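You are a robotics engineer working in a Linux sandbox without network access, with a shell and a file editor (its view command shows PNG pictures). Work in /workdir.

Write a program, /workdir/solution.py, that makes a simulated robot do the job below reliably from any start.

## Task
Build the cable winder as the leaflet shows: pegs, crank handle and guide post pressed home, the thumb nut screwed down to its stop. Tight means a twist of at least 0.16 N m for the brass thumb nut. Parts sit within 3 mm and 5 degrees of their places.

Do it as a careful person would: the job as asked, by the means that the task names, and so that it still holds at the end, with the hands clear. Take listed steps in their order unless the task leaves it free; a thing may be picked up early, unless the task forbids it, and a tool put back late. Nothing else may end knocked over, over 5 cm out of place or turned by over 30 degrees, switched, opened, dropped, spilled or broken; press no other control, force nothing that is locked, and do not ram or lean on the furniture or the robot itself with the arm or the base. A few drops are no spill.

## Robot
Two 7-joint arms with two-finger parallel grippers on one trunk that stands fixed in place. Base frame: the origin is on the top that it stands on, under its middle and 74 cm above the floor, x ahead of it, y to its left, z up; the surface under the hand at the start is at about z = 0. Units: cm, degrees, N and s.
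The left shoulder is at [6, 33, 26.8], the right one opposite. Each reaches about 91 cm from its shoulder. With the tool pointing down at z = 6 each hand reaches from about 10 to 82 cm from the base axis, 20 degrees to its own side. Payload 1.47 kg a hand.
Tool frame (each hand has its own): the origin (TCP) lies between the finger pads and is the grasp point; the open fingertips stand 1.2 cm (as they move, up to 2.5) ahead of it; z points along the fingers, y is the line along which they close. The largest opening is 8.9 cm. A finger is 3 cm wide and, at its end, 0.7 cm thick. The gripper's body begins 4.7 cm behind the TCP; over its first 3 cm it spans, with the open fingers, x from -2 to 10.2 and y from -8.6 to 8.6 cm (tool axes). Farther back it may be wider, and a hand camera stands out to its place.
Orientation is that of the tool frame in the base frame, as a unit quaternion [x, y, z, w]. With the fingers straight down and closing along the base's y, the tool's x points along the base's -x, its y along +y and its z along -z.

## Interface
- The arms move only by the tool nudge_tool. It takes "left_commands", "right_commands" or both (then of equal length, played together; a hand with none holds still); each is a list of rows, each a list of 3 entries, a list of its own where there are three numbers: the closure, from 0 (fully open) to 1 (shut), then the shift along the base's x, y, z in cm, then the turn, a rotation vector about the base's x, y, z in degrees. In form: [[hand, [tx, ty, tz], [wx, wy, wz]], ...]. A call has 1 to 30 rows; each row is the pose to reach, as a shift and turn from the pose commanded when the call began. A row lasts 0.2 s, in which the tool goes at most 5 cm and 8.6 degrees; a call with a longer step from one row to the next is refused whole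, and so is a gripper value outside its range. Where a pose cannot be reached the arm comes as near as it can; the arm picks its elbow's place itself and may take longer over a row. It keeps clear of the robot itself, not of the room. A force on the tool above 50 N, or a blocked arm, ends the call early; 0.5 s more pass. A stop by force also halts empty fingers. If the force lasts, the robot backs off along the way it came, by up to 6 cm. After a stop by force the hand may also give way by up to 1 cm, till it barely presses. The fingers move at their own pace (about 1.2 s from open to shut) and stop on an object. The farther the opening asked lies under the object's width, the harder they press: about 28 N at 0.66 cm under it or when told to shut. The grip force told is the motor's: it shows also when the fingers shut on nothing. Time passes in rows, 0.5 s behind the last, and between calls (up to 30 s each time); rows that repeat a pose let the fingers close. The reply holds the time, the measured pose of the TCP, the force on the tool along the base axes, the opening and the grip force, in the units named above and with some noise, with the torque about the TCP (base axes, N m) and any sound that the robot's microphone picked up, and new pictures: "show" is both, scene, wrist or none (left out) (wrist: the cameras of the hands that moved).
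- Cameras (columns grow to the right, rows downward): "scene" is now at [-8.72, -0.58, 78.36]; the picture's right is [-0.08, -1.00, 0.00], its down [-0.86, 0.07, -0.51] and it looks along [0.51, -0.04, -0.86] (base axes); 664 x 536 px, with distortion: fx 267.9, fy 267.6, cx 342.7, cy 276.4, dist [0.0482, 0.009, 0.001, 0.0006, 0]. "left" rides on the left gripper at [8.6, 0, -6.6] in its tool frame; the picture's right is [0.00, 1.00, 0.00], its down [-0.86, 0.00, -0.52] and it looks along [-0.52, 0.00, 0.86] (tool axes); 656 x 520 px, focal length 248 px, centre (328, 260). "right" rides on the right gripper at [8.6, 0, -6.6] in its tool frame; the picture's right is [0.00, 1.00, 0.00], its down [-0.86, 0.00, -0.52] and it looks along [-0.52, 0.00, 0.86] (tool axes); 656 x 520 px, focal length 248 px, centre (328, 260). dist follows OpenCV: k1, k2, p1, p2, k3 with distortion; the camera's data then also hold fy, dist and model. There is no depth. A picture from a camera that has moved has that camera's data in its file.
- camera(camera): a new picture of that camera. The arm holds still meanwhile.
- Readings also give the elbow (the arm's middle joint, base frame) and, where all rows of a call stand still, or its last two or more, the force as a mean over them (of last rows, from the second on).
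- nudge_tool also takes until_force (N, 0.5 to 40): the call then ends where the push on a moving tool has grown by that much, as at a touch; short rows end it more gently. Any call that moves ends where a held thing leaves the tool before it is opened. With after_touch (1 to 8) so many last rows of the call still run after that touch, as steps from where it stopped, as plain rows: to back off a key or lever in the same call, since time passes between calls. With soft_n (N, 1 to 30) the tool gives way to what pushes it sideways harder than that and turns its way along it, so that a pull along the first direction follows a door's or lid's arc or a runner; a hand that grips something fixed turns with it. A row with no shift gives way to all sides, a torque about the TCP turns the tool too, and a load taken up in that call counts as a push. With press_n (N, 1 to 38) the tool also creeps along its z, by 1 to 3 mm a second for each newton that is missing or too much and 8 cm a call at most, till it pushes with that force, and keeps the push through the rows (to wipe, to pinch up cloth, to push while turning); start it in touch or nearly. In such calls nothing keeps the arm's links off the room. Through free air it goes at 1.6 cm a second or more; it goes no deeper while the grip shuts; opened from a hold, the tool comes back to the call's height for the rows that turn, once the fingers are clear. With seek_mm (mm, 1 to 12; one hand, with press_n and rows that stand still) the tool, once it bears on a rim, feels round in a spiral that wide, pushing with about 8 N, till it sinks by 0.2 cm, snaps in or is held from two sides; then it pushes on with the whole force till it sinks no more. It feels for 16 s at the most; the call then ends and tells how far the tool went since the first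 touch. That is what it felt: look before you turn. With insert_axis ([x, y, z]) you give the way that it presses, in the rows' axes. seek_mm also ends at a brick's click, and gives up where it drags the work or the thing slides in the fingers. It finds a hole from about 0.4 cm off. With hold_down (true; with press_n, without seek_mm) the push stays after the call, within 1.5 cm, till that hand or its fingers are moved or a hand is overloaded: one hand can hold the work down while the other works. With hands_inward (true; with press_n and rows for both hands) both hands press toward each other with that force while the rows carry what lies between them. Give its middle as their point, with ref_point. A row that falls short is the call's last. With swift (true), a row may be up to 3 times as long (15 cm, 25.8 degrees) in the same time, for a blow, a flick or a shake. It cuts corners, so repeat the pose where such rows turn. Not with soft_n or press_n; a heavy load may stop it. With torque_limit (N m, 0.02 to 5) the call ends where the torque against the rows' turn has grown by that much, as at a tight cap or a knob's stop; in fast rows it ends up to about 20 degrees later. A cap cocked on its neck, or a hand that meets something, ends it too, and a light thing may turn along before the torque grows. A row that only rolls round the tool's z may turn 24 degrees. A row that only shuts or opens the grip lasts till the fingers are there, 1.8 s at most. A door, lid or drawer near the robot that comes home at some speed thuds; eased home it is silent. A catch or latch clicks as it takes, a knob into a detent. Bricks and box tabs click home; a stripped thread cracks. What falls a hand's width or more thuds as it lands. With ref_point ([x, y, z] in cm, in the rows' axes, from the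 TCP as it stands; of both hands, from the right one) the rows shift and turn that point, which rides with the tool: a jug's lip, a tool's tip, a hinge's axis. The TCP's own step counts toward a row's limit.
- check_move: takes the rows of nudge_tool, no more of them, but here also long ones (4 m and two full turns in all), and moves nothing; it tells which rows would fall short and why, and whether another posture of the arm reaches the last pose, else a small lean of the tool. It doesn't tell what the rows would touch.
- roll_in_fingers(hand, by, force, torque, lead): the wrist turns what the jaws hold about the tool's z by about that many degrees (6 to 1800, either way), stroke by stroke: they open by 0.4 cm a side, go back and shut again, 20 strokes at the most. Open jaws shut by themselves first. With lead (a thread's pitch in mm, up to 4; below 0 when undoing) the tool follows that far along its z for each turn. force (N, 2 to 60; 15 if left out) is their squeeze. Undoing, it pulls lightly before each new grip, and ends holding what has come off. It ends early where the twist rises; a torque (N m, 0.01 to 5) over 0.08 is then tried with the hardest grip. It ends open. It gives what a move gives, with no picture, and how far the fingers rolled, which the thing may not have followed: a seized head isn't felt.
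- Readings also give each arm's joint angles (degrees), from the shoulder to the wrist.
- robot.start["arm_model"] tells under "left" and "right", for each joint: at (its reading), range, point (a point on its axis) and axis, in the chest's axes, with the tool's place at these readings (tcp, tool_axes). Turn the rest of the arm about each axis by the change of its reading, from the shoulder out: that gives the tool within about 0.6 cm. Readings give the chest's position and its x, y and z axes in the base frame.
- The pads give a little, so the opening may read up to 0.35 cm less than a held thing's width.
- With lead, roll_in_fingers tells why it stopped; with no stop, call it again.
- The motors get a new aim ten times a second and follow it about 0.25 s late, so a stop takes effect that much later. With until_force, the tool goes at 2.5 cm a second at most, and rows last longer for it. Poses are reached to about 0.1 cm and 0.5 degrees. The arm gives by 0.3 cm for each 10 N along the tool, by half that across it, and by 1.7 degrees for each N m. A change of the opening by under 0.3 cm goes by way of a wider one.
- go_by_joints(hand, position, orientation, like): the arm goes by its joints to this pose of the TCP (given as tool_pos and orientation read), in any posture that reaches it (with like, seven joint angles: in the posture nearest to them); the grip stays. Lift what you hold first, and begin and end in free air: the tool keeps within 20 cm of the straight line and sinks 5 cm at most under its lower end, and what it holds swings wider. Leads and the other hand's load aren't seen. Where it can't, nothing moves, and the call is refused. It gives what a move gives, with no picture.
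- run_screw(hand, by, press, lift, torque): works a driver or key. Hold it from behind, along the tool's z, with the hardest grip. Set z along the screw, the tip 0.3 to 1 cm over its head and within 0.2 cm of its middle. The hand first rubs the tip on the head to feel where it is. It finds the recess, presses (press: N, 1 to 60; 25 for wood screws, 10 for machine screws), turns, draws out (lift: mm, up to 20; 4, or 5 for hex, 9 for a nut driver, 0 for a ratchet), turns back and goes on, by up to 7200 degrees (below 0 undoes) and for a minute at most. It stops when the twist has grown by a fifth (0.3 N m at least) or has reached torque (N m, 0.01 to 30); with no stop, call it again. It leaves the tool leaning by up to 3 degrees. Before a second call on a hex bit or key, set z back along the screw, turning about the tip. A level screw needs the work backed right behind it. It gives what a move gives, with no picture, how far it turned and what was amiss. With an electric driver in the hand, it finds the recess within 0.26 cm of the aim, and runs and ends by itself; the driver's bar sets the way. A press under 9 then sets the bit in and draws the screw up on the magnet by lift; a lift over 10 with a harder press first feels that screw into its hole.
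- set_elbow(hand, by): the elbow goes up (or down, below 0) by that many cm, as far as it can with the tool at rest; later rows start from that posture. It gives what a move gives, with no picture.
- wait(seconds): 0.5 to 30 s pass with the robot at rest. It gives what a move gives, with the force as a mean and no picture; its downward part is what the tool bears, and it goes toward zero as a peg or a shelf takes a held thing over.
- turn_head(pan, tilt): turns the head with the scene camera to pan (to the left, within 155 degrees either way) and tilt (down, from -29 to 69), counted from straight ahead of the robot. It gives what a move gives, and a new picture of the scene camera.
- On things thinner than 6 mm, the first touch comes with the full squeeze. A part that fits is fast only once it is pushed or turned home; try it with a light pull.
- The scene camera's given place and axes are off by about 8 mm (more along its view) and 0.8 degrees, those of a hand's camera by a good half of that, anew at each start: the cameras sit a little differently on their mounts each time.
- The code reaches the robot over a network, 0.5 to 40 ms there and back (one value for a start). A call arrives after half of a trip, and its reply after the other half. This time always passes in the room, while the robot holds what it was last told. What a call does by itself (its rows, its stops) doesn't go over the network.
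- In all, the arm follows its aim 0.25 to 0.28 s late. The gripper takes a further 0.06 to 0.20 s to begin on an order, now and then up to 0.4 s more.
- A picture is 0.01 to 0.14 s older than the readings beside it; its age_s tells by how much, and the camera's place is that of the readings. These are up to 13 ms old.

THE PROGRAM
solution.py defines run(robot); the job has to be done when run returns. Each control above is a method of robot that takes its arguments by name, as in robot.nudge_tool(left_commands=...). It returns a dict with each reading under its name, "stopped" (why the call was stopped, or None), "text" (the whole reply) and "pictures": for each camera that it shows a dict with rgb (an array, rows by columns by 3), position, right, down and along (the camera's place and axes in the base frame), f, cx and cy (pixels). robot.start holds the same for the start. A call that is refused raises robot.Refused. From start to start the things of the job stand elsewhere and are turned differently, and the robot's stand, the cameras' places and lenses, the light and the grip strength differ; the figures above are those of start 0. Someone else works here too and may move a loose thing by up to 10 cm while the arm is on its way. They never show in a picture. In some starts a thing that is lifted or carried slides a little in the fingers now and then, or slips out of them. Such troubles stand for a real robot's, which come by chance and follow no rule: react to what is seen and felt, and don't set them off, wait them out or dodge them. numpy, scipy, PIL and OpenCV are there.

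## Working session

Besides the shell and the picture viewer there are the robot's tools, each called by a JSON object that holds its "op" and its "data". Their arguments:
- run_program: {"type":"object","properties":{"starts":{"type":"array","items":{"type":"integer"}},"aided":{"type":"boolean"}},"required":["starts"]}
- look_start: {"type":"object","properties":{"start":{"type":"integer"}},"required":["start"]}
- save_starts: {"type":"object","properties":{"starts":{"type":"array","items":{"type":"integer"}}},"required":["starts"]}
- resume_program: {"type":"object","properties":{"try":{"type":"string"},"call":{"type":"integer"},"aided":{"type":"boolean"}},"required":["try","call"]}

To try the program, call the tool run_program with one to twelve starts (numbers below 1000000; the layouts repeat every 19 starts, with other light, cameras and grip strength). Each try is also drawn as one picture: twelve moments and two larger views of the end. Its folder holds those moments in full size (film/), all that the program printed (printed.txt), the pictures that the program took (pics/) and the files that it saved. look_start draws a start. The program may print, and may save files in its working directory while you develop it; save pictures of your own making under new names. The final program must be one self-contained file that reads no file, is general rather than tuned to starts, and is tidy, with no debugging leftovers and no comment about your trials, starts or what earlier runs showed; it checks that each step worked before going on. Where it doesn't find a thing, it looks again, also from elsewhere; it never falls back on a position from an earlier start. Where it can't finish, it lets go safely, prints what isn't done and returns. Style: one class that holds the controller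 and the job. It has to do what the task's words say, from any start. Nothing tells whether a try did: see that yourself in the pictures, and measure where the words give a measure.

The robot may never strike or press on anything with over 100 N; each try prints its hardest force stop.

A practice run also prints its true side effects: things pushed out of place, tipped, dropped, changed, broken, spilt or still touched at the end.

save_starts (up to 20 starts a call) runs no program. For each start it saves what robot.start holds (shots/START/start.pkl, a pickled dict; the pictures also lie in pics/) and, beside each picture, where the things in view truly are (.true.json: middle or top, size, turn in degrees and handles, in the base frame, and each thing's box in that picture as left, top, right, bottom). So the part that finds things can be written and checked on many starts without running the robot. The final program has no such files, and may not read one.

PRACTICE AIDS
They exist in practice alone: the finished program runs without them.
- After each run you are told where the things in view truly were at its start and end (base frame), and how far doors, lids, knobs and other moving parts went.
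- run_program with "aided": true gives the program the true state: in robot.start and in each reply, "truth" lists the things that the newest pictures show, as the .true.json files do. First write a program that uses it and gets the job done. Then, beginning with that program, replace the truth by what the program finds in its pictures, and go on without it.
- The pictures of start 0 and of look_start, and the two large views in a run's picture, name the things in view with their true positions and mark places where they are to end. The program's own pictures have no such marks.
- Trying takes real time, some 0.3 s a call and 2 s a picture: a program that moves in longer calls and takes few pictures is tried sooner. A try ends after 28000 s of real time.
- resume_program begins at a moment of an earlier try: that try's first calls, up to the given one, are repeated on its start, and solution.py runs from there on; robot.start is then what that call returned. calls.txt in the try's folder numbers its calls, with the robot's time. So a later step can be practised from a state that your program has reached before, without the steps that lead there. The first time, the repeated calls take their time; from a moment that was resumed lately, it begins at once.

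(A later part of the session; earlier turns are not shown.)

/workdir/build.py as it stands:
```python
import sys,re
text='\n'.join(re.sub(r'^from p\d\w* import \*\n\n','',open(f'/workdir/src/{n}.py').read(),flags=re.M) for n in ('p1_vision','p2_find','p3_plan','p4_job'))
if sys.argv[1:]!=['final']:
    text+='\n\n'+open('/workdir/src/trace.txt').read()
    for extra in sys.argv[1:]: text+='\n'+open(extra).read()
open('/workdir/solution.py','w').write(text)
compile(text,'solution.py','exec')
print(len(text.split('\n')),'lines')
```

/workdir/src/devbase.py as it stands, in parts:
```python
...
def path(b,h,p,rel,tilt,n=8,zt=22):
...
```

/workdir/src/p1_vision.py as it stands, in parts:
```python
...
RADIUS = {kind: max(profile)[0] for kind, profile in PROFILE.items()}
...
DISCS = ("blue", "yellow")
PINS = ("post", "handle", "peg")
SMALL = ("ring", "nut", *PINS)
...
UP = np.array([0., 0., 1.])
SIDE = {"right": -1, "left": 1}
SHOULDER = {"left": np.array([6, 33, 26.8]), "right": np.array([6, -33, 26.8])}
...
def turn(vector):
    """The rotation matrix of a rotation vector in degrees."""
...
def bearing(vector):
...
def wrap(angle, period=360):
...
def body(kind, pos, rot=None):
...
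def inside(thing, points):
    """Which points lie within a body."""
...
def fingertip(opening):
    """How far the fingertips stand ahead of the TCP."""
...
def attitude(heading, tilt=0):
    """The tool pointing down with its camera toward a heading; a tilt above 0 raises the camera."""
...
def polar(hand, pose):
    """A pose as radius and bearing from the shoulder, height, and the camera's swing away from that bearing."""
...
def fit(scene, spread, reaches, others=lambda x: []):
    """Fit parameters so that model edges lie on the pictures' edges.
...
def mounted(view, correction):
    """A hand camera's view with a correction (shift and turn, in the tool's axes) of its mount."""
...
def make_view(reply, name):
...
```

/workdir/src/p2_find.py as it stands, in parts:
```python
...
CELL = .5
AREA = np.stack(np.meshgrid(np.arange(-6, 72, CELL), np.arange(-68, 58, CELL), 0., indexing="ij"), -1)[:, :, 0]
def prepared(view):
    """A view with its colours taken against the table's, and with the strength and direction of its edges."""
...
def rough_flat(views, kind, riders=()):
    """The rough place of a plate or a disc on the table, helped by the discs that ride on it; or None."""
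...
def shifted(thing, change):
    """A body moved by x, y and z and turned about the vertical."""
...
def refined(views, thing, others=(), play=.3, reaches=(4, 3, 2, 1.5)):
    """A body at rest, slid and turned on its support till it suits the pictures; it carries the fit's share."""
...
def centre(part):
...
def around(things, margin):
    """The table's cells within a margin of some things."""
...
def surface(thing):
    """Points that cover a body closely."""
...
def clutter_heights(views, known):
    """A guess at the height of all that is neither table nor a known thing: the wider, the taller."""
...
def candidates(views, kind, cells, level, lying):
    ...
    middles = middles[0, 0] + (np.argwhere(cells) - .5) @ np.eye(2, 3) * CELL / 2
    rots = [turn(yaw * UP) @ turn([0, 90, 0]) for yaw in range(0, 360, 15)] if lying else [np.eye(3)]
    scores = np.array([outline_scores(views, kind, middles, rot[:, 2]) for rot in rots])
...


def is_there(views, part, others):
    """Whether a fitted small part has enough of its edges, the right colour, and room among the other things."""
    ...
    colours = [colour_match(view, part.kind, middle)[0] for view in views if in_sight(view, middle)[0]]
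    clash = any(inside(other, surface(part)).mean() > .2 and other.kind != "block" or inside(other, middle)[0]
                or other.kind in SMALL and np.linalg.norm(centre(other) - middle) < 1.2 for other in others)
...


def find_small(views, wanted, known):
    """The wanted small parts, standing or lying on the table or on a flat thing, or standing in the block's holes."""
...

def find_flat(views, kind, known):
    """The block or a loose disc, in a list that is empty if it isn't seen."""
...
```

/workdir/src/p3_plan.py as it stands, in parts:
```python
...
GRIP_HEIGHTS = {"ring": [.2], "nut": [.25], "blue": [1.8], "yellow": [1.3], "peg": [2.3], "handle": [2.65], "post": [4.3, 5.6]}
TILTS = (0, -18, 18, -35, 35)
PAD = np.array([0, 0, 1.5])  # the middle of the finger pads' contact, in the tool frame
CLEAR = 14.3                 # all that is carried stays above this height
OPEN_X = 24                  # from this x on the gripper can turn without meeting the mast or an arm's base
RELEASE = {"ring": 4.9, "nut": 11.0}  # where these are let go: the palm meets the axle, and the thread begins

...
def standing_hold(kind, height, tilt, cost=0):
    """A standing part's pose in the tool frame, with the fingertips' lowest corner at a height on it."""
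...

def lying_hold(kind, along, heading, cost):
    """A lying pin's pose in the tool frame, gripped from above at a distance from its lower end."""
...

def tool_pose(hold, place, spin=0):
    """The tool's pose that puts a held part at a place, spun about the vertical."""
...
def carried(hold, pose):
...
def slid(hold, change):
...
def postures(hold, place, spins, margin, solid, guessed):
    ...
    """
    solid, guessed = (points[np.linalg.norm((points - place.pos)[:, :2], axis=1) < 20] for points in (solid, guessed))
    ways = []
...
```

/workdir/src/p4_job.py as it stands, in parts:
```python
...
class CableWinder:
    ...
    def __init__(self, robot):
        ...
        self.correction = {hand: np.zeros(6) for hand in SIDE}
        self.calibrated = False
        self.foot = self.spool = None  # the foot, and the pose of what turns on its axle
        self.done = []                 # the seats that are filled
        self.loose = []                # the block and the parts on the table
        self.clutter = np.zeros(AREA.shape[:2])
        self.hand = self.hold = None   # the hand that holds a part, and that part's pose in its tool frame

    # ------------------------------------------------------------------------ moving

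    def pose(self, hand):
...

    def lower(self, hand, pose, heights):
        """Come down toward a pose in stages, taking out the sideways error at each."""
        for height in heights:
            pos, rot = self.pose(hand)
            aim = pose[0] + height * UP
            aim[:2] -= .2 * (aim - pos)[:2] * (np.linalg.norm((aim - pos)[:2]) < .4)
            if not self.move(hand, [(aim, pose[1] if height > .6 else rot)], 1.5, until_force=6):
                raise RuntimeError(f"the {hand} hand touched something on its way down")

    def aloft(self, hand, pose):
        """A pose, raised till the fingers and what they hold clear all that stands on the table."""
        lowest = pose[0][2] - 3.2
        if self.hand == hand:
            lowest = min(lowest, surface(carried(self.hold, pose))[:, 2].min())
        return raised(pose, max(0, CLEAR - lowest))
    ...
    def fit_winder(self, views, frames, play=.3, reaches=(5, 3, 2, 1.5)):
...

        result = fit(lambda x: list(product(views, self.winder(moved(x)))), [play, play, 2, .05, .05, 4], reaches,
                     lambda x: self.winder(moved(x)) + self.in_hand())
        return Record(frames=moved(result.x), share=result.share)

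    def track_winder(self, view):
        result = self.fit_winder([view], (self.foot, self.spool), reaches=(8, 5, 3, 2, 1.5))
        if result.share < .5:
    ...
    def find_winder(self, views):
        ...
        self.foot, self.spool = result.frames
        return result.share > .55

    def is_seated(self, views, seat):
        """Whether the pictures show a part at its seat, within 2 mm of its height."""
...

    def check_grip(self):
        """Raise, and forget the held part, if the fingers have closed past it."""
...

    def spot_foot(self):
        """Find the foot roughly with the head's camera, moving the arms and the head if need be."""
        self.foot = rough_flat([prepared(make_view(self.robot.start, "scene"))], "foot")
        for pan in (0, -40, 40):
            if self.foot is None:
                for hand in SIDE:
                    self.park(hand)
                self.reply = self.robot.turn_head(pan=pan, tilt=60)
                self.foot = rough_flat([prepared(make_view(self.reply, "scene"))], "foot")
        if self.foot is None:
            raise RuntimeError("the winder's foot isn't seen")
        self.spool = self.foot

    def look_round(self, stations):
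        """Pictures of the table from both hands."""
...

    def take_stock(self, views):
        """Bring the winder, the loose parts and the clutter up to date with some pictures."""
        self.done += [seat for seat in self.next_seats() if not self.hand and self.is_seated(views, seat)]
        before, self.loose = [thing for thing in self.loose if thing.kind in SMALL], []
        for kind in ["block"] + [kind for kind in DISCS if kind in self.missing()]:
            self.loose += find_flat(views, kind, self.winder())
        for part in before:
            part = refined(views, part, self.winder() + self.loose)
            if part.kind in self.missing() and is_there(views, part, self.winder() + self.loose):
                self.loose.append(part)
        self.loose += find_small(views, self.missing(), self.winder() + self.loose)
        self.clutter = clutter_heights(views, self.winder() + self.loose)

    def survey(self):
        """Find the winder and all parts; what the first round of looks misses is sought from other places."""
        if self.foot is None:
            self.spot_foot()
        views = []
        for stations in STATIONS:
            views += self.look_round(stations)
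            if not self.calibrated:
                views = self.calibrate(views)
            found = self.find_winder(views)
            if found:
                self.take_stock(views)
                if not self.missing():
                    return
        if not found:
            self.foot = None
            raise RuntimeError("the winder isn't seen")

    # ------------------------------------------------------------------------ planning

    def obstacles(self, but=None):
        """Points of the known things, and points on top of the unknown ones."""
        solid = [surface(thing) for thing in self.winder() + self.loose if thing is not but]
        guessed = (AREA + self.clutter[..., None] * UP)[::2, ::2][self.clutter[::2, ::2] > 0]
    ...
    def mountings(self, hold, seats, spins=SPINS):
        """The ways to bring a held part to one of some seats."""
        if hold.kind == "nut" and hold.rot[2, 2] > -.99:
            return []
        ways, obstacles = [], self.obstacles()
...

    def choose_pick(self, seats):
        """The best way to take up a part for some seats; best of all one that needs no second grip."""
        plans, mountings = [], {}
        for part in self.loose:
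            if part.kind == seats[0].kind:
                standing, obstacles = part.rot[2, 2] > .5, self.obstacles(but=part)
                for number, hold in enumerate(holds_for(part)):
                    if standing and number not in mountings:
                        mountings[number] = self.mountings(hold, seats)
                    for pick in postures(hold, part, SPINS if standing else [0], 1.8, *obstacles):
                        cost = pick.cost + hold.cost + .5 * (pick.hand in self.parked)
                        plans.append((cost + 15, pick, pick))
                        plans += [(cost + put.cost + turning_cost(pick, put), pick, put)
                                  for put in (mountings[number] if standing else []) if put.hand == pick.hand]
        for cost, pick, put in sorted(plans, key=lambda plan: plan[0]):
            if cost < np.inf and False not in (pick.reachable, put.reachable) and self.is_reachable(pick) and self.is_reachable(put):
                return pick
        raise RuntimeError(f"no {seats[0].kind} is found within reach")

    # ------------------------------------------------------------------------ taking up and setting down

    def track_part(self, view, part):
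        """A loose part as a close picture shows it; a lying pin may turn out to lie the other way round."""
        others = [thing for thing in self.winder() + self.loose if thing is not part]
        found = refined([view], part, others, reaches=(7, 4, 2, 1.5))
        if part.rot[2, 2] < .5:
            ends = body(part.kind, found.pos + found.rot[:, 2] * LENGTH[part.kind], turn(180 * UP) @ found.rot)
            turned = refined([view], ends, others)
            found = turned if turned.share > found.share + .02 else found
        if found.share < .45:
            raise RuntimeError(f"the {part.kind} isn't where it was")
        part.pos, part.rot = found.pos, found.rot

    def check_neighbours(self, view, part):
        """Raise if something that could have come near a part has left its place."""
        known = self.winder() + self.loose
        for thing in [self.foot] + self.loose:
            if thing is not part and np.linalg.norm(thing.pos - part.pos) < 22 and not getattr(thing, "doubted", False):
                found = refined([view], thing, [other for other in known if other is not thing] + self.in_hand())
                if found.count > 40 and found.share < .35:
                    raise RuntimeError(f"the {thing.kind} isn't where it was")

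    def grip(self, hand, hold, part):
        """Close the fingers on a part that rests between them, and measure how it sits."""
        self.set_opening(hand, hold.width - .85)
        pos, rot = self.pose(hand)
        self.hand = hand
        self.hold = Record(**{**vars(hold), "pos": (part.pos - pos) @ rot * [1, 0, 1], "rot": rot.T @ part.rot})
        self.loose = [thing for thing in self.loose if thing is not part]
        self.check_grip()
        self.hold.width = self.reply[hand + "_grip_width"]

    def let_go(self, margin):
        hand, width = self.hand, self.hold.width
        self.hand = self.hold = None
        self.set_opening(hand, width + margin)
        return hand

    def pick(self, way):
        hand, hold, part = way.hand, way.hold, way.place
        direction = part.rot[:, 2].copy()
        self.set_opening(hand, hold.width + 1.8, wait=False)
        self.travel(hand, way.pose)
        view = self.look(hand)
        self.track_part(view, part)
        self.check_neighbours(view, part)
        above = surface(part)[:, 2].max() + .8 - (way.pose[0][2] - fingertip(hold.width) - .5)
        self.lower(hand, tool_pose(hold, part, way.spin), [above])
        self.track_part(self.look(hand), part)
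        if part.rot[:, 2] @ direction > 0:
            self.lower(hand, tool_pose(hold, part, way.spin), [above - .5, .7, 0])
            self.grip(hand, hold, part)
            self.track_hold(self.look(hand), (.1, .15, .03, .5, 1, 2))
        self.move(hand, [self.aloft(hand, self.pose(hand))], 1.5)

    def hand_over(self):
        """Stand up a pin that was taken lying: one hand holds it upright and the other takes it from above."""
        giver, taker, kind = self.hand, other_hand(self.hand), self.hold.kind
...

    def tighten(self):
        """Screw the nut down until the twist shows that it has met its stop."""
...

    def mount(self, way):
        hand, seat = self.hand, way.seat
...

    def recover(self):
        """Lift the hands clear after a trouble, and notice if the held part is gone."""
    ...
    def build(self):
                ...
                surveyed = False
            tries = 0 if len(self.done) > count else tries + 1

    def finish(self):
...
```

{"op": "resume_program", "data": {"try": "015_start0", "call": 55, "aided": true}}

```text
start 0: the program ran to its end; ended at 215 s after 56 calls; force stops 0; side effects: cw ring is still touched; picture: runs/017_start0/film.png
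truly, at the start (base frame, cm): winder foot middle [32.9, -4.5, 5.8], turned -105.0 degrees; orange bearing ring middle [21.5, 5.0, 0.6], turned -130.0 degrees; blue disc middle [18.6, 13.9, 1.6], turned 94.0 degrees; yellow disc middle [33.5, 13.2, 1.3], turned -67.0 degrees; winding peg middle [15.9, -20.3, 2.7], turned 177.0 degrees; winding peg middle [39.0, -16.5, 2.7], turned 4.0 degrees; winding peg middle [21.9, -21.5, 2.7], turned -85.0 degrees; winding peg middle [19.5, -30.3, 2.7], turned 29.0 degrees; brass thumb nut middle [28.7, 25.9, 0.7], turned 137.0 degrees; red crank handle middle [39.2, -31.5, 2.7], turned 130.0 degrees; black guide post middle [14.7, -5.5, 3.6], turned 97.0 degrees; peg block middle [31.5, -24.5, 0.9], turned -90.0 degrees; cable winder leaflet middle [61.3, -5.7, 13.3], turned -89.0 degrees; black fuse cap middle [41.5, 28.5, 1.3], turned 90.0 degrees; ceramic fuse middle [42.8, 35.5, 2.0], turned 90.0 degrees; light switch rocker middle [73.5, -47.0, 45.3], turned to 7.0 degrees (shut -7.0, open 7.0)
truly, at the end (base frame, cm): winder foot middle [32.9, -4.4, 5.8], turned -105.0 degrees; orange bearing ring middle [33.6, -2.2, 12.8], turned -115.0 degrees; blue disc middle [18.6, 13.9, 1.6], turned 94.0 degrees; yellow disc middle [33.5, 13.2, 1.3], turned -67.0 degrees; winding peg middle [15.9, -20.3, 2.7], turned 177.0 degrees; winding peg middle [39.0, -16.5, 2.7], turned 4.0 degrees; winding peg middle [21.9, -21.5, 2.7], turned -85.0 degrees; winding peg middle [19.5, -30.3, 2.7], turned 29.0 degrees; brass thumb nut middle [28.7, 25.9, 0.7], turned 137.0 degrees; red crank handle middle [39.2, -31.5, 2.7], turned 130.0 degrees; black guide post middle [14.7, -5.5, 3.6], turned 97.0 degrees; peg block middle [31.5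, -24.5, 0.9], turned -90.0 degrees; cable winder leaflet middle [61.3, -5.7, 13.3], turned -89.0 degrees; black fuse cap middle [41.5, 28.5, 1.3], turned 90.0 degrees; ceramic fuse middle [42.8, 35.5, 2.0], turned 90.0 degrees
truly, parts that move: light switch rocker turns from -7 (shut) to 7 (open) degrees: 7 at the start, 7 to 7 on the way, 7 at the end
m=4  
RES seek (0.15, 0) [ 0.03  0.05 -6.07] [-0.06 -0.15 -0.03] t 165.8 [([32.9, -4.4, 5.8], -105.0, 0), ([33.5, -2.1, 6.2], -115.0, 1)]
['the left tool went since the first touch: [-0.15, 0.17, -6.02]']
   38 t169 nudge l 14 [33.14, -2.43, 15.56] F [0.2, 0.3, -0.6] w 2.83 27.1 e56  
   39 t170 nudge l 1 [32.99, -2.33, 15.76] F [-0.2, 0.1, -0.1] w 2.83 27.5 e56  
   40 t171 nudge l 1 [33.0, -2.4, 15.45] F [-0.2, 0.1, -0.1] w 2.83 27.8 e56  
   41 t171 nudge l 1 [32.88, -2.44, 15.01] F [-0.2, 0.6, -0.5] w 2.83 27.4 e55  
TRY seek (-0.2, 0.1) err [-0.29  0.04  0.2 ] t 171.3
   42 t181 nudge l 2 [33.17, -2.42, 8.8] F [0.5, -0.1, -0.8] w 2.83 27.7 e55 press_n=4 seek_mm=4  
RES seek (-0.2, 0.1) [ 0.    0.06 -6.01] [-0.05 -0.77 -0.06] t 181.4 [([32.9, -4.4, 5.8], -105.0, 0), ([33.6, -2.1, 6.2], -115.0, 1)]
['the left tool went since the first touch: [0.29, 0.06, -5.96]']
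   44 t185 nudge l 14 [33.17, -2.38, 15.48] F [-0.2, 0.5, -0.2] w 2.83 27.4 e56  
   45 t186 nudge l 1 [33.19, -2.47, 15.67] F [0.9, -0.2, -0.4] w 2.83 27.5 e56  
   46 t186 nudge l 1 [33.15, -2.49, 15.4] F [0.0, 0.6, -0.2] w 2.83 27.5 e56  
   47 t187 nudge l 1 [33.16, -2.37, 15.06] F [0.2, -0.2, 0.2] w 2.83 27.6 e55  
TRY seek (0, 0.08) err [-0.01  0.11  0.25] t 186.9
   48 t200 nudge l 2 [33.2, -2.49, 7.35] F [-0.1, 0.1, 0.3] w 2.83 27.4 e54 press_n=4 seek_mm=4  
RES seek (0, 0.08) [ 0.03 -0.01 -7.46] [ 0.26 -0.64 -0.  ] t 200.1 [([32.9, -4.4, 5.8], -105.0, 0), ([33.6, -2.1, 4.8], -115.0, 1)]
['the left tool went since the first touch: [0.01, -0.1, -6.0]']
   50 t204 nudge l 17 [33.15, -2.5, 15.45] F [-0.4, -0.1, 0.6] w 2.83 27.8 e56  
   51 t205 nudge l 1 [33.22, -2.75, 15.8] F [-0.2, 0.8, -0.5] w 2.83 27.3 e56  
   52 t205 nudge l 1 [33.12, -2.78, 15.35] F [-0.1, 0.4, 0.1] w 2.83 27.8 e55  
   53 t206 nudge l 1 [33.15, -2.75, 15.1] F [0.1, 0.7, 0.5] w 2.83 27.7 e55  
TRY seek (0, -0.3) err [-0.02 -0.27  0.29] t 206.2
   54 t213 nudge l 2 [33.19, -2.44, 13.31] F [0.4, 0.3, 0.1] w 2.83 27.7 e55 press_n=4 seek_mm=4 stopped in row 2 (left hand): it sank and bears again, or is held from 
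RES seek (0, -0.3) [ 0.02  0.04 -1.5 ] [ 0.33  0.14 -0.05] t 213.3 [([32.9, -4.4, 5.8], -105.0, 0), ([33.5, -2.1, 10.7], -115.0, 1)]
['the left tool went since the first touch: [0.04, 0.39, -1.44]', 'stopped in row 2 (left hand): it sank and bears again, or is held from two sides; the commanded pose is now the measured one']
   56 t215 nudge l 5 [33.23, -2.54, 15.42] F [0.6, -0.9, -0.1] w 2.83 26.8 e55  
cpu 1
```

```bash
cd /workdir; grep -B1 -A1 "^RES\|CRASH" runs/017*/printed.txt | cut -c1-320;  grep "^TRY" runs/017*/printed.txt
```

```text
   4 t117 nudge l 15 [33.17, -2.41, 13.61] F [0.2, -3.3, 0.3] w 2.83 27.4 e56 press_n=3  
RES dither (0.15, 0) [ 0.    0.07 -1.2 ] [-0.34 -0.22 -0.48] t 116.9 [([32.9, -4.5, 5.8], -105.0, 0), ([33.5, -2.1, 11.0], -116.0, 1)]
[]
   6 t120 nudge l 15 [33.11, -2.37, 13.4] F [4.4, -7.3, 0.5] w 2.83 27.1 e55 press_n=3  
RES dither (0.15, 0) [-0.06  0.11 -1.41] [-0.75 -0.39 -0.55] t 120.5 [([32.9, -4.5, 5.8], -105.0, 0), ([33.5, -2.1, 10.8], -116.0, 1)]
[]
--
   12 t128 nudge l 15 [32.9, -2.03, 14.77] F [0.7, 0.5, 2.9] w 2.83 27.8 e55 press_n=3  
RES dither (-0.2, 0.1) [-0.27  0.45 -0.04] [-0.12 -0.05  0.09] t 127.8 [([32.9, -4.4, 5.8], -105.0, 0), ([33.2, -1.7, 12.2], -115.0, 1)]
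[]
   14 t131 nudge l 15 [32.72, -1.77, 14.75] F [1.2, 0.3, 3.6] w 2.83 27.9 e56 press_n=3  
RES dither (-0.2, 0.1) [-0.45  0.71 -0.06] [-0.13 -0.08  0.23] t 131.3 [([32.9, -4.4, 5.8], -105.0, 0), ([33.1, -1.4, 12.2], -115.0, 1)]
[]
--
   20 t138 nudge l 15 [33.16, -2.36, 13.58] F [1.8, -2.7, 0.1] w 2.83 27.0 e55 press_n=3  
RES dither (0, 0.08) [-0.01  0.12 -1.23] [-0.44 -0.18  0.03] t 138.2 [([32.9, -4.4, 5.8], -105.0, 0), ([33.5, -2.0, 11.0], -115.0, 1)]
[]
   22 t142 nudge l 15 [33.1, -2.32, 13.39] F [4.5, -7.0, 0.6] w 2.83 27.3 e56 press_n=3  
RES dither (0, 0.08) [-0.07  0.16 -1.42] [-0.65 -0.51 -0.14] t 141.7 [([32.9, -4.4, 5.8], -105.0, 0), ([33.5, -2.0, 10.8], -115.0, 1)]
[]
--
   28 t149 nudge l 15 [33.16, -2.4, 14.63] F [2.3, 0.0, -0.3] w 2.83 27.2 e56 press_n=3  
RES dither (0, -0.3) [-0.01  0.08 -0.18] [-0.21 -0.09 -0.04] t 148.9 [([32.9, -4.4, 5.8], -105.0, 0), ([33.5, -2.0, 12.0], -115.0, 0)]
[]
   30 t153 nudge l 15 [33.16, -2.36, 13.43] F [3.8, -2.2, 0.7] w 2.83 27.7 e56 press_n=3  
RES dither (0, -0.3) [-0.01  0.12 -1.38] [-0.44 -0.18  0.03] t 152.6 [([32.9, -4.4, 5.8], -105.0, 0), ([33.5, -2.0, 10.8], -115.0, 0)]
[]
--
   36 t166 nudge l 2 [33.2, -2.43, 8.74] F [-0.2, -0.5, -1.0] w 2.83 28.0 e54 press_n=4 seek_mm=4  
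RES seek (0.15, 0) [ 0.03  0.05 -6.07] [-0.06 -0.15 -0.03] t 165.8 [([32.9, -4.4, 5.8], -105.0, 0), ([33.5, -2.1, 6.2], -115.0, 1)]
['the left tool went since the first touch: [-0.15, 0.17, -6.02]']
--
   42 t181 nudge l 2 [33.17, -2.42, 8.8] F [0.5, -0.1, -0.8] w 2.83 27.7 e55 press_n=4 seek_mm=4  
RES seek (-0.2, 0.1) [ 0.    0.06 -6.01] [-0.05 -0.77 -0.06] t 181.4 [([32.9, -4.4, 5.8], -105.0, 0), ([33.6, -2.1, 6.2], -115.0, 1)]
['the left tool went since the first touch: [0.29, 0.06, -5.96]']
--
   48 t200 nudge l 2 [33.2, -2.49, 7.35] F [-0.1, 0.1, 0.3] w 2.83 27.4 e54 press_n=4 seek_mm=4  
RES seek (0, 0.08) [ 0.03 -0.01 -7.46] [ 0.26 -0.64 -0.  ] t 200.1 [([32.9, -4.4, 5.8], -105.0, 0), ([33.6, -2.1, 4.8], -115.0, 1)]
['the left tool went since the first touch: [0.01, -0.1, -6.0]']
--
   54 t213 nudge l 2 [33.19, -2.44, 13.31] F [0.4, 0.3, 0.1] w 2.83 27.7 e55 press_n=4 seek_mm=4 stopped in row 2 (left hand): it sank and bears again, or is held from 
RES seek (0, -0.3) [ 0.02  0.04 -1.5 ] [ 0.33  0.14 -0.05] t 213.3 [([32.9, -4.4, 5.8], -105.0, 0), ([33.5, -2.1, 10.7], -115.0, 1)]
['the left tool went since the first touch: [0.04, 0.39, -1.44]', 'stopped in row 2 (left hand): it sank and bears again, or is held from two sides; the commanded pose is now the measured one']
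TRY dither (0.15, 0) err [ 0.09 -0.03  0.24] t 113.4
TRY dither (-0.2, 0.1) err [-0.28  0.18  0.22] t 124.2
TRY dither (0, 0.08) err [-0.07  0.01  0.22] t 134.6
TRY dither (0, -0.3) err [ 0.04 -0.22  0.2 ] t 145.4
TRY seek (0.15, 0) err [ 0.16 -0.1   0.32] t 156.2
TRY seek (-0.2, 0.1) err [-0.29  0.04  0.2 ] t 171.3
TRY seek (0, 0.08) err [-0.01  0.11  0.25] t 186.9
TRY seek (0, -0.3) err [-0.02 -0.27  0.29] t 206.2
```

```bash
cd /workdir; cp -r src v/src_a; python3 - <<'E'
import re
def sub(path,old,new):
    s=open(path).read(); assert s.count(old)==1,(path,old[:60],s.count(old)); open(path,'w').write(s.replace(old,new))
def between(path,a,b,new):
    s=open(path).read(); i=s.index(a); j=s.index(b,i); open(path,'w').write(s[:i]+new+s[j:])
p='src/p3_plan.py'
sub(p,'''TILTS = (0, -18, 18, -35, 35)
''','''TILTS = (0, -18, 18, -35, 35)
# How far from a lying pin's lower end it is gripped, and the tilt of the grip from which it can be stood up.
LYING_GRIP = {"peg": 3.4, "handle": 3.8, "post": 6.1}
SLANT = 55
''')
between(p,'def lying_hold','def tool_pose','''def lying_hold(kind, heading, tilt):
    """A lying pin's pose in the tool frame, with the fingertips' lowest corner just over the table."""
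    width, tool = 2 * RADIUS[kind], attitude(heading, tilt)
    corner = np.array([-1.5 * np.sign(tilt), 0, fingertip(width)])
    pos = corner + np.array([-LYING_GRIP[kind], 0, RADIUS[kind] - .15]) @ tool
    return Record(**vars(body(kind, pos, tool.T @ LYING)), width=width, cost=abs(tilt) / 30)


def holds_for(part):
    if part.rot[2, 2] < .5:
        return [lying_hold(part.kind, *way) for way in [(180, SLANT), *product((0, 180), TILTS)]]
    return [standing_hold(part.kind, height, tilt, 2 * rank)
            for rank, height in enumerate(GRIP_HEIGHTS[part.kind]) for tilt in TILTS]


def can_stand(hold):
    """Whether a hold lets the part be brought upright without tilting the tool too far."""
    return hold.rot[2, 2] < -.68


''')
sub(p,"axis=1) < 20] for points","axis=1) < 30] for points")
sub('src/p1_vision.py','''SIDE = {''','''LYING = np.array([[0., 0., 1.], [0., 1., 0.], [-1., 0., 0.]])  # a pin on its side, its top toward +x
SIDE = {''')
sub('src/p2_find.py','turn(yaw * UP) @ turn([0, 90, 0]) for','turn(yaw * UP) @ LYING for')
between('src/p2_find.py','    clash = any(','def find_small','''    clash = any(inside(other, middle)[0] or (other.kind != "block" and inside(other, surface(part)).mean() > .2)
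                or (other.kind in SMALL and np.linalg.norm(centre(other) - middle) < 1.2) for other in others)
    return part.share > .6 and part.count > 60 and max(colours, default=0) > .35 and not clash


''')

p='src/p4_job.py'
sub(p,'''        self.hand = self.hold = None   # the hand that holds a part, and that part's pose in its tool frame
''','''        self.hand = self.hold = None   # the hand that holds a part, and that part's pose in its tool frame
        self.grasp = None              # that pose when the part was gripped, or when it last slid
        self.doubted = set()           # the kinds of things whose places were doubted in this step
''')
between(p,'    def lower(','    def aloft(','''    def lower(self, hand, pose, heights):
        """Come down toward a pose in stages, taking out the sideways error at each.  Returns False at a touch."""
        for height in heights:
            pos, rot = self.pose(hand)
            aim = pose[0] + height * UP
            aim[:2] -= .2 * (aim - pos)[:2] * (np.linalg.norm((aim - pos)[:2]) < .4)
            if not self.move(hand, [(aim, pose[1] if height > .6 else rot)], 1.5, until_force=6):
                return False
        return True

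    def lift(self, hand):
        self.move(hand, [self.aloft(hand, self.pose(hand))], 1.5)

''')
between(p,'        result = fit(lambda x: list(product(views, self.winder(moved(x))))','    def track_winder','''        result = fit(lambda x: list(product(views, self.winder(moved(x)))), [play, play, 2, .05, .05, 4], reaches,
                     lambda x: self.winder(moved(x)) + self.in_hand())
        shares, counts = (values[::len(self.done) + 1] for values in (result.shares, result.counts))
        return Record(frames=moved(result.x), share=result.share, foot_share=shares @ counts / max(counts.sum(), 1))

''')
sub(p,'''        return result.share > .55
''','''        return max(result.share, result.foot_share) > .55
''')
between(p,'    def is_seated(','    def check_grip','''    def over_seat(self, views, seat, height):
        """The part that the pictures show at a seat, near some height, with the share of its edges found."""
        part = shifted(self.seated(seat), [0, 0, height - seat.z, 0])
        others = [self.seated(other) for other in self.done if other != seat] + [self.foot] + self.in_hand()
        result = fit(lambda x: list(product(views, [shifted(part, x)])), [.04, .04, .3, 1], (4, 3, 2, 1.5), lambda x: others)
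        return Record(**vars(shifted(part, result.x)), share=result.share)

    def is_seated(self, views, seat):
        part = self.over_seat(views, seat, seat.z)
        return part.share > .55 and abs(part.pos[2] - seat.z) < .2

    def track_hold(self, view, spread=(.05, .1, .3, .5, 1.5, 3)):
        """Measure how the held part sits between the fingers; it may have slid or turned."""
        def attempt(start, spread):
            result = fit(lambda x: [(view, carried(slid(start, x), self.pose(self.hand)))], spread, (6, 4, 2, 1.5),
                         lambda x: self.winder())
            return result.share, slid(start, result.x)

        self.check_grip()
        share, self.hold = attempt(self.grasp, spread)
        if share < .75:
            down = -self.pose(self.hand)[1][2]
            starts = [slid(self.grasp, np.array([*(depth * down), 0, tip, 0]))
                      for depth, tip in product((-.5, 0, .5, 1, 1.5), (0, -10, 10))]
            better, hold = max((attempt(start, (.3, .1, .4, .5, 5, 3)) for start in starts), key=lambda result: result[0])
            if better > max(share + .1, .45):
                share, self.hold, self.grasp = better, hold, hold
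        if share < .35:
            raise RuntimeError(f"the {self.hold.kind} isn't seen between the fingers")

''')
between(p,'    def spot_foot','    def look_round','''    def spot_foot(self):
        """Find the foot roughly with the head's camera, moving the arms and the head if need be."""
        foot = None if self.foot else rough_flat([prepared(make_view(self.robot.start, "scene"))], "foot")
        for pan in (0, -40, 40):
            if foot is None:
                for hand in SIDE:
                    self.park(hand)
                self.reply = self.robot.turn_head(pan=pan, tilt=60)
                foot = rough_flat([prepared(make_view(self.reply, "scene"))], "foot")
        if foot is None:
            raise RuntimeError("the winder's foot isn't seen")
        self.foot = self.spool = foot

''')
between(p,'    def take_stock','    # ------------------------------------------------------------------------ planning','''    def take_stock(self, views):
        """Bring the winder, the loose parts and the clutter up to date with some pictures."""
        self.done += [seat for seat in self.next_seats() if not self.hand and self.is_seated(views, seat)]
        before, self.loose = [thing for thing in self.loose if thing.kind in SMALL], []
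        for kind in ["block"] + [kind for kind in DISCS if kind in self.missing()]:
            self.loose += find_flat(views, kind, self.winder())
        for part in before:
            part = refined(views, part, self.winder() + self.loose)
            if part.kind in self.missing() and is_there(views, part, self.winder() + self.loose):
                self.loose.append(part)
        for seat in self.next_seats():
            if seat.kind in self.missing() and self.started:
                heights = np.arange(seat.z + .4, seat.entry + .4, .4)
                part = max((self.over_seat(views, seat, height) for height in heights), key=lambda part: part.share)
                self.loose += [part] * bool(part.share > .65)
        self.loose += find_small(views, self.missing(), self.winder() + self.loose)
        self.clutter = clutter_heights(views, self.winder() + self.loose)

    def survey(self):
        """Find the winder and all parts; what the first round of looks misses is sought from other places."""
        if self.lost:
            self.spot_foot()
        views = []
        for stations in STATIONS:
            views += self.look_round(stations)
            if not self.calibrated:
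                views = self.calibrate(views)
            self.lost = not self.find_winder(views)
            if not self.lost:
                self.take_stock(views)
                if not self.missing():
                    return
        if self.lost:
            raise RuntimeError("the winder isn't seen")

''')
sub(p,'''        self.calibrated = False
''','''        self.calibrated = False
        self.lost = True               # whether the winder has to be sought with the head's camera
        self.started = False           # whether any part has been gripped yet
''')
sub(p,'''        if hold.kind == "nut" and hold.rot[2, 2] > -.99:
''','''        if not can_stand(hold) or (hold.kind == "nut" and hold.rot[2, 2] > -.99):
''')
between(p,'    def choose_pick','    # ------------------------------------------------------------------------ taking up','''    def choose_pick(self, seats):
        """The best way to take up a part for some seats; best of all one that needs no second grip."""
        plans, mountings = [], {}
        for part in self.loose:
            if part.kind == seats[0].kind:
                standing, obstacles = part.rot[2, 2] > .5, self.obstacles(but=part)
                for number, hold in enumerate(holds_for(part)):
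                    if (standing, number) not in mountings:
                        mountings[standing, number] = self.mountings(hold, seats)
                    for pick in postures(hold, part, SPINS if standing else [0], 1.8, *obstacles):
                        cost = pick.cost + hold.cost + .5 * (pick.hand in self.parked)
                        plans.append((cost + (12 if can_stand(hold) else 20), pick, pick))
                        plans += [(cost + put.cost + turning_cost(pick, put), pick, put)
                                  for put in mountings[standing, number] if put.hand == pick.hand]
        for cost, pick, put in sorted(plans, key=lambda plan: plan[0]):
            if cost < np.inf and False not in (pick.reachable, put.reachable) and self.is_reachable(pick) and self.is_reachable(put):
                return pick
        raise RuntimeError(f"no {seats[0].kind} is found within reach")

    def choose_mounting(self, seats):
        """The best way to bring the held part to one of some seats, or None."""
        kind, swing = self.hold.kind, polar(self.hand, self.pose(self.hand))[3]
        ways = self.mountings(self.hold, seats, SPINS[::6] if kind in DISCS else SPINS)
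        for way in ways:
            way.cost += 2 * (kind == "yellow" and way.spin != 0) + abs(polar(way.hand, way.pose)[3] - swing) / 200
        return self.cheapest(ways, self.hand)

    def choose_rest(self):
        """A way to put the held part on a free spot: upright, or else lying ready for the slanting grip."""
        kind, hand, obstacles = self.hold.kind, self.hand, self.obstacles()
        room = CELL * distance_transform_edt(~(around(self.winder() + self.loose, 0) | (self.clutter > 0)))
        merit = np.minimum(room - RADIUS[kind], 5) - .12 * np.linalg.norm(AREA - [32, self.foot.pos[1] / 3, 0], axis=-1)
        while merit.max() > -3:
            spot = AREA[np.unravel_index(merit.argmax(), merit.shape)]
            merit[np.linalg.norm(AREA - spot, axis=-1) < 6] = -9
            if can_stand(self.hold):
                plans = [[way] for way in postures(self.hold, body(kind, spot), SPINS, 1.8, *obstacles)]
            else:
                plans = []
                for rot in (turn(yaw * UP) @ LYING for yaw in SPINS):
                    place = body(kind, spot + RADIUS[kind] * UP - LYING_GRIP[kind] * rot[:, 2], rot)
                    plans += product(*[postures(hold, place, [0], 1.8, *obstacles) for hold in (self.hold, holds_for(place)[0])])
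            for plan in sorted(plans, key=lambda plan: sum(way.cost for way in plan)):
                if all(way.hand == hand and way.cost < 3 for way in plan) and all(map(self.is_reachable, plan)):
                    return plan[0]
        raise RuntimeError(f"there is no free spot for the {kind}")

''')
between(p,'    def check_neighbours','    def tighten','''    def check_neighbours(self, view, part):
        """Raise if something that could have come near a part has left its place."""
        known = self.winder() + self.loose
        for thing in [self.foot] + self.loose:
            if thing is not part and np.linalg.norm(thing.pos - part.pos) < 22 and thing.kind not in self.doubted:
                found = refined([view], thing, [other for other in known if other is not thing] + self.in_hand())
                if found.count > 40 and found.share < .35:
                    self.doubted.add(thing.kind)
                    raise RuntimeError(f"the {thing.kind} isn't where it was")

    def grip(self, hand, hold, part):
        """Close the fingers on a part that rests between them, and measure how it sits."""
        self.set_opening(hand, hold.width - .85)
        pos, rot = self.pose(hand)
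        self.hand, self.started = hand, True
        self.hold = Record(**vars(body(part.kind, (part.pos - pos) @ rot * [1, 0, 1], rot.T @ part.rot)), width=hold.width)
        self.check_grip()
        self.loose = [thing for thing in self.loose if thing is not part]
        self.hold.width, self.grasp = self.reply[hand + "_grip_width"], self.hold
        self.track_hold(self.look(hand), (.1, .15, .03, .5, 1, 2))
        self.grasp = self.hold

    def let_go(self, margin):
        hand, width = self.hand, self.hold.width
        self.hand = self.hold = None
        self.set_opening(hand, width + margin)

    def pick(self, way):
        """Grip a part where it is, unless the close look shows that it lies the other way round."""
        hand, hold, part = way.hand, way.hold, way.place
        direction = part.rot[:, 2].copy()
        self.set_opening(hand, hold.width + 1.8, wait=False)
        self.travel(hand, way.pose)
        view = self.look(hand)
        self.track_part(view, part)
        self.check_neighbours(view, part)
        above = surface(part)[:, 2].max() + 1.3 + fingertip(hold.width) - way.pose[0][2]
        for heights in ([above], [above - .5, .7, 0]):
            if part.rot[:, 2] @ direction < 0:
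                return
            if not self.lower(hand, tool_pose(hold, part, way.spin), heights):
                raise RuntimeError(f"the {hand} hand touched something on its way to the {part.kind}")
            if heights[-1]:
                self.track_part(self.look(hand), part)
        self.grip(hand, hold, part)

    def set_down(self):
        """Put the held part on the table, to be gripped anew."""
        hand, way = self.hand, self.choose_rest()
        self.travel(hand, way.pose)
        view = self.look(hand)
        self.track_hold(view)
        self.check_neighbours(view, way.place)
        pose = tool_pose(self.hold, way.place, way.spin)
        if not self.lower(hand, pose, [2, .7]):
            raise RuntimeError(f"the {way.place.kind} touched something on its way down")
        self.move(hand, [raised(pose, -.5)], .1, until_force=2)
        part = body(way.place.kind, way.place.pos, turn(way.spin * UP) @ way.place.rot)
        self.let_go(1.8)
        self.loose.append(part)
        self.lift(hand)

    # ------------------------------------------------------------------------ mounting

    def depth(self, seat):
        """How far the held part has gone onto the axle or into its hole."""
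        return seat.entry - self.in_hand()[0].pos[2]

    def has_entered(self, seat):
        part = self.in_hand()[0]
        return np.linalg.norm((part.pos - self.goal(seat).pos)[:2]) < .3 and .3 < self.depth(seat) < seat.entry - seat.z + .3

    def sink(self, seat, depth, pace, force):
        """Lower the held part to a depth.  Returns False if it met a force on the way."""
        return depth <= self.depth(seat) or self.move(
            self.hand, [raised(self.pose(self.hand), self.depth(seat) - depth)], pace, until_force=force)

    def press(self, rows, **options):
        self.reply = self.robot.nudge_tool(**self.rows(self.hand, [self.pose(self.hand)] * rows), insert_axis=[0, 0, -1], **options)
        self.check_grip()

    def press_home(self, seat):
        """Press a pin into its hole.  Returns whether it snapped in."""
        self.sink(seat, 1.4, .12, 5)
        for force in (13, 20):
            snapped = "snap" in str(self.reply.get("heard"))
            self.press(8, press_n=force)
            if snapped or "snap" in str(self.reply.get("heard")):
                return True
            if self.depth(seat) < .3:
                return False
        return self.depth(seat) > seat.entry - seat.z - .15

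    def slide_on(self, seat):
        """Let a part down the axle, feeling round where it catches.  Returns whether it came far enough."""
        full = seat.entry - self.goal(seat).pos[2]
        stages = [(min(full, 1.7), .15), (full - 1.3, .5), (full + .3 * (seat.kind != "ring"), .15)]
        for tries_left in (2, 1, 0):
            all(self.sink(seat, depth, pace, 4) for depth, pace in stages)
            if self.depth(seat) > full - (.8 if seat.kind == "ring" else .25):
                return True
            if tries_left:
                self.press(2, press_n=4, seek_mm=3)
        return False

''')
between(p,'    def mount(','    def recover','''    def insert(self, seat):
        return self.press_home(seat) if seat.kind in PINS else self.slide_on(seat)

    def turn_crank(self):
        """With the handle still in the fingers, set the discs square to the foot as the leaflet shows them."""
        pos, rot = self.pose(self.hand)
        angle = bearing((self.foot.rot.T @ (self.in_hand()[0].pos - self.foot.pos))) + 45
        back = turn(-np.clip(wrap(angle, 90), -10, 10) * UP)
        self.move(self.hand, [(self.foot.pos + back @ (pos - self.foot.pos), back @ rot)], .2, until_force=5)
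        self.spool.rot = back @ self.spool.rot

    def complete(self, seat):
        """Leave an inserted part as it has to be, and look whether it sits there."""
        hand = self.hand
        if seat.kind in DISCS:
            yaw, home = bearing(self.in_hand()[0].rot[:, 0]), bearing(self.foot.rot[:, 0])
            self.spool = body("spool", self.foot.pos, turn((home + wrap(yaw - home, 90) if seat.kind == "blue" else yaw) * UP))
        if seat.kind == "handle":
            self.turn_crank()
        if seat.kind == "nut":
            self.tighten()
        else:
            self.let_go(1)
        self.lift(hand)
        view = self.look(hand)
        self.done.append(seat)
        result = self.fit_winder([view], (self.foot, self.spool), reaches=(8, 5, 3, 2, 1.5))
        self.foot, self.spool = result.frames
        if result.share < .5 or not self.is_seated([view], seat):
            raise RuntimeError(f"the {self.done.pop().kind} isn't seen at its seat")
        print(f"The {seat.kind} is mounted.")

    def mount(self, way):
        hand, seat = self.hand, way.seat

        def aim(offset=(0, 0, 0)):
            goal = shifted(self.goal(seat, seat.entry), np.insert(offset, 2, 0))
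            return tool_pose(self.hold, goal, way.spin)

        def align():
            view = self.look(hand)
            self.track_hold(view)
            self.track_winder(view)

        self.travel(hand, way.pose)
        align()
        for offset in SEARCH:
            self.lower(hand, aim(), [1.6, 1])
            align()
            if self.lower(hand, aim(offset), [.7, .45, .3, .18]) and self.insert(seat):
                return self.complete(seat)
            self.move(hand, [raised(self.pose(hand), max(self.depth(seat), -.5) + 1.6)], .5)
        raise RuntimeError(f"the {seat.kind} doesn't go in")

    # ------------------------------------------------------------------------ the job

    def step(self):
        """Bring the next part to its seat, or at least nearer to it."""
        seats = self.next_seats()
        if not self.hand:
            self.pick(self.choose_pick(seats))
        if self.hand:
            for seat in filter(self.has_entered, seats):
                if self.insert(seat):
                    return self.complete(seat)
            self.lift(self.hand)
            way = self.choose_mounting(seats)
            if way:
                self.mount(way)
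            else:
                self.set_down()

''')
sub(p,'''                self.move(hand, [self.aloft(hand, self.pose(hand))], 1.5)
        if self.hand:
            self.check_grip()
''','''                self.lift(hand)
        if self.hand:
            self.check_grip()
''')
sub(p,'''            tries = 0 if len(self.done) > count else tries + 1
''','''            tries += 1
            if len(self.done) > count:
                tries, self.doubted = 0, set()
''')
E
grep -n "track_winder\|hand_over" src/p4_job.py
cat > src/replay.py <<'E'
import sys; sys.path.insert(0,'/workdir/src')
import pickle,glob,cv2,numpy as np
def load(run,start='*'):
    f=open(sorted(glob.glob(f'/workdir/runs/{int(run):03d}_start{start}/log.pkl'))[0],'rb'); L=[]
    while True:
        try: L.append(pickle.load(f))
        except Exception: break
    return L
def decoded(r):
    r=dict(r)
    if r.get('pictures'): r['pictures']={h:{**p,'rgb':cv2.imdecode(p['rgb'],1)} for h,p in r['pictures'].items()}
    return r
class End(BaseException): pass
class Replay:
    class Refused(Exception): pass
    def __init__(s,L,stop=None): s.L=L; s.n=0; s.start=decoded(L[0][2]); s.stop=stop or len(L)-1
    def __getattr__(s,name):
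        def g(**k):
            if s.n>=s.stop: raise End()
            s.n+=1; n,k0,r=s.L[s.n]
            if n=='refused': raise s.Refused(r['text'])
            if n!=name or set(k)!=set(k0): print('MISMATCH',s.n,name,list(k),n,list(k0)); raise End()
            return decoded(r)
        return g
def module(run,start='*'):
    import types
    m=types.ModuleType('m'); path=sorted(glob.glob(f'/workdir/runs/{int(run):03d}_start{start}/solution.py'))[0]
    exec(compile(open(path).read().split('# ---- development tracing')[0],path,'exec'),m.__dict__); return m
def state(run,start,call):
    """the job object of a try as it stood when call+1 was about to be made"""
    m=module(run,start); L=load(run,start); j=m.CableWinder(Replay(L,call))
    try: j.build()
    except End: pass
    return m,j,L
E
sed -i "s/_trace('is_seated',.*/_trace('is_seated',after=lambda s,r,v,seat:(seat.kind,bool(r),_fits[-1].x if _fits else None))\n_trace('complete',after=lambda s,r,*a:'%s %.1f spool %.1f'%(s.foot.pos[:2],bearing(s.foot.rot[:,0]),bearing(s.spool.rot[:,0])))/" src/trace.txt
python3 build.py; python3 t17.py 3 15 17 | grep -i "==\|relay\|tilt  55\|FAIL"; awk '/^MOUNT right peg at .30.67/{f=1} f{print; n++} n>62{exit}' runs/015_start0/printed.txt | cut -c1-170
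```

```text
145:    def track_winder(self, view):
559:            self.track_winder(view)
1433 lines
== start 3 foot [25.8  1.3  0. ] 176
   post   at  29.8 -22.3 right tilt -35 swing   79 cost  0.0 hc 1.8 -> RELAY (lying); best mount right tilt 0 cost 0.0 3.6s
== start 15 foot [26.3  4.5  0. ] -89
   peg    at  27.8 -27.2 right tilt -35 swing   87 cost  0.0 hc 1.8 -> RELAY (lying); best mount right tilt 0 cost 0.9 1.6s
== start 17 foot [32.5 -0.   0. ] -162
   peg    at  33.1 -12.5 right tilt -90 swing -130 cost  0.5 hc 0.0 -> RELAY (lying); best mount left tilt 0 cost 0.7 1.1s
MOUNT right peg at [30.67 -1.31  3.2 ] tilt -35 swing 111 cost 1.3
   285 t450 nudge r 18 [30.03, -1.25, 19.5] F [0.7, 0.3, 0.0] w 1.43 21.1 e56  
   286 t451 nudge r 1 [30.06, -1.26, 19.5] F [-0.3, 0.8, -0.4] w 1.43 20.4 e56 show=wrist  
  * track_hold (array([2.53, 0.03, 4.73]), array([-0.59, -0.02, -0.81])) ['0.74/101']
  * track_winder [33.61 -2.22] -105.0 spool [-0.07 -0.  ] -106.7 ['0.84/597']
   287 t455 nudge r 6 [29.96, -1.08, 11.3] F [-0.3, 0.7, 0.8] w 1.43 20.3 e56 until_force=6  
   288 t456 nudge r 1 [29.95, -1.07, 10.55] F [0.1, -0.5, -0.4] w 1.43 20.4 e56 until_force=6  
   289 t457 nudge r 1 [29.9, -1.09, 10.54] F [0.0, 0.4, -0.7] w 1.43 20.4 e56 show=wrist  
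  * track_hold (array([2.57, 0.04, 4.75]), array([-0.6 , -0.01, -0.8 ])) ['0.79/101']
  * track_winder [33.61 -2.16] -104.5 spool [-0.08  0.02] -106.1 ['0.71/469']
   290 t458 nudge r 1 [29.9, -1.07, 10.24] F [0.0, -0.5, -0.1] w 1.43 20.2 e56 until_force=6  
   291 t458 nudge r 1 [30.03, -1.14, 9.97] F [-0.3, -0.9, -1.2] w 1.43 20.9 e56 until_force=6  
   292 t459 nudge r 1 [29.82, -1.0, 9.73] F [-0.8, 0.6, 0.3] w 1.43 20.5 e56 until_force=6  
   293 t460 nudge r 1 [29.95, -1.15, 9.76] F [0.5, -0.1, -0.7] w 1.43 20.3 e56 until_force=6  
   294 t462 nudge r 14 [29.96, -1.06, 9.09] F [0.0, 0.4, 0.3] w 1.43 21.1 e56 until_force=5 stopped in row 9 (right hand): the force on the tool changed by as muc 
   295 t464 nudge r 8 [30.01, -0.94, 8.45] F [-0.9, -1.8, 12.8] w 1.43 20.3 e56 press_n=13  snap
   296 t466 nudge r 3 [30.0, -0.96, 8.48] F [-0.2, 0.1, 0.3] w 2.36 0.0 e56  
   297 t468 nudge r 7 [30.01, -1.12, 16.94] F [0.6, -0.2, 0.4] w 2.36 0.1 e56  
   298 t469 nudge r 1 [30.0, -1.12, 16.94] F [0.4, -0.3, 0.0] w 2.36 0.0 e56 show=wrist  
  * track_winder [33.59 -2.17] -104.9 spool [-0.03 -0.  ] -107.8 ['0.79/590']
  * is_seated ('peg', True, array([ 0.01,  0.02,  0.05, -0.  ])) ['0.94/85']
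The peg is mounted.
PICK right yellow at [33.45 13.22  0.  ] tilt -18 swing 98 cost 0.0
   301 t473 nudge r 7 [33.19, 13.39, 17.51] F [0.6, 0.1, -0.4] w 3.95 0.1 e54  
   302 t473 nudge r 1 [33.19, 13.34, 17.52] F [-0.9, 0.4, -0.7] w 3.95 0.1 e53 show=wrist  
  * track_part [33.49 13.18  0.  ] ['0.92/296']
   303 t478 nudge r 8 [33.06, 13.2, 6.36] F [0.0, -0.3, -0.7] w 3.95 0.1 e50 until_force=6  
   304 t479 nudge r 1 [33.06, 13.22, 6.41] F [0.3, 0.8, -0.2] w 3.95 0.1 e50 show=wrist  
  * track_part [33.5  13.17  0.  ] ['0.90/287']
   305 t480 nudge r 1 [33.23, 13.37, 5.73] F [-0.1, 1.1, -0.4] w 3.95 0.1 e50 until_force=6  
   306 t481 nudge r 1 [33.15, 13.19, 4.88] F [-1.0, 0.2, -0.1] w 3.95 0.1 e50 until_force=6  
   307 t482 nudge r 1 [33.19, 13.38, 4.26] F [0.1, 0.3, -0.4] w 3.95 0.1 e49 until_force=6  
   308 t483 nudge r 3 [33.18, 13.37, 4.25] F [-0.3, -0.2, 0.3] w 2.16 27.3 e50  
   309 t484 nudge r 1 [33.18, 13.37, 4.25] F [-0.1, -0.3, -0.2] w 2.16 27.1 e50 show=wrist  
  * track_hold (array([ 0.98, -0.01,  4.14]), array([-0.31,  0.  , -0.95])) ['0.88/244']
   310 t487 nudge r 10 [33.21, 13.44, 18.46] F [-0.9, 0.5, -1.4] w 2.16 27.3 e54  
MOUNT right yellow at [33.59 -2.17  7.6 ] tilt -18 swing 69 cost 0.2
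   312 t489 nudge r 10 [33.46, -1.91, 18.71] F [0.3, 0.0, 0.1] w 2.16 27.3 e56  
   313 t490 nudge r 1 [33.47, -1.9, 18.69] F [0.3, -0.6, -1.2] w 2.16 27.2 e56 show=wrist  
  * track_hold (array([1.  , 0.02, 4.14]), array([-0.31, -0.  , -0.95])) ['0.90/244']
  * track_winder [33.56 -2.15] -105.5 spool [ 0.03 -0.01] -108.1 ['0.83/561']
   314 t491 nudge r 1 [33.46, -1.84, 17.47] F [-0.5, -0.3, -0.7] w 2.16 27.2 e56 until_force=6  
   315 t492 nudge r 1 [33.42, -1.86, 16.7] F [0.4, 0.3, -0.6] w 2.16 27.4 e56 until_force=6  
   316 t493 nudge r 1 [33.42, -1.86, 16.73] F [1.0, 0.4, -1.1] w 2.16 27.9 e56 show=wrist  
  * track_hold (array([1.02, 0.01, 4.14]), array([-0.31,  0.  , -0.95])) ['0.88/244']
  * track_winder [33.54 -2.14] -105.7 spool [ 0.04 -0.01] -108.3 ['0.81/476']
   317 t494 nudge r 1 [33.33, -1.88, 16.59] F [0.7, 0.0, -1.0] w 2.16 27.6 e56 until_force=6  
   318 t495 nudge r 1 [33.34, -1.87, 16.27] F [-0.3, -0.5, -0.9] w 2.16 27.2 e56 until_force=6  
   319 t495 nudge r 1 [33.35, -1.9, 16.11] F [1.1, 0.4, -0.8] w 2.16 27.3 e56 until_force=6  
   320 t496 nudge r 1 [33.46, -1.8, 16.12] F [-0.8, -0.4, -0.8] w 2.16 27.6 e56 until_force=6  
   321 t498 nudge r 6 [33.35, -1.77, 15.36] F [-0.6, 0.9, -0.9] w 2.16 27.4 e56 until_force=4  
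   322 t499 nudge r 5 [33.37, -1.78, 13.17] F [-0.7, 0.6, -0.7] w 2.16 27.5 e56 until_force=4  
   323 t502 nudge r 11 [33.41, -1.81, 11.88] F [0.0, 0.0, 0.4] w 2.16 27.2 e55 until_force=4 stopped in row 11 (right hand): the force on the tool changed by as mu 
   324 t504 nudge r 3 [33.41, -1.82, 11.88] F [-0.1, -0.1, -0.8] w 3.19 0.1 e55  
   325 t505 nudge r 4 [33.37, -1.92, 17.62] F [-0.6, -0.4, 0.7] w 3.19 0.2 e56  
   326 t506 nudge r 1 [33.36, -1.89, 17.58] F [-0.2, -0.4, 0.5] w 3.19 0.1 e56 show=wrist  
  * track_winder failed ['0.39/708']
Trouble: the winder isn't where it was.
RECOVER 
   327 t507 nudge r 3 [33.36, -1.89, 17.58] F [0.5, 0.5, -0.4] w 3.19 0.1 e56  
   328 t508 nudge r 1 [33.36, -1.89, 17.58] F [0.4, 0.8, 0.2] w 3.19 0.0 e56  
SURVEY 
   330 t512 nudge r 15 [23.9, -12.17, 22.94] F [0.6, 0.1, 0.2] w 0.61 0.0 e50  
```

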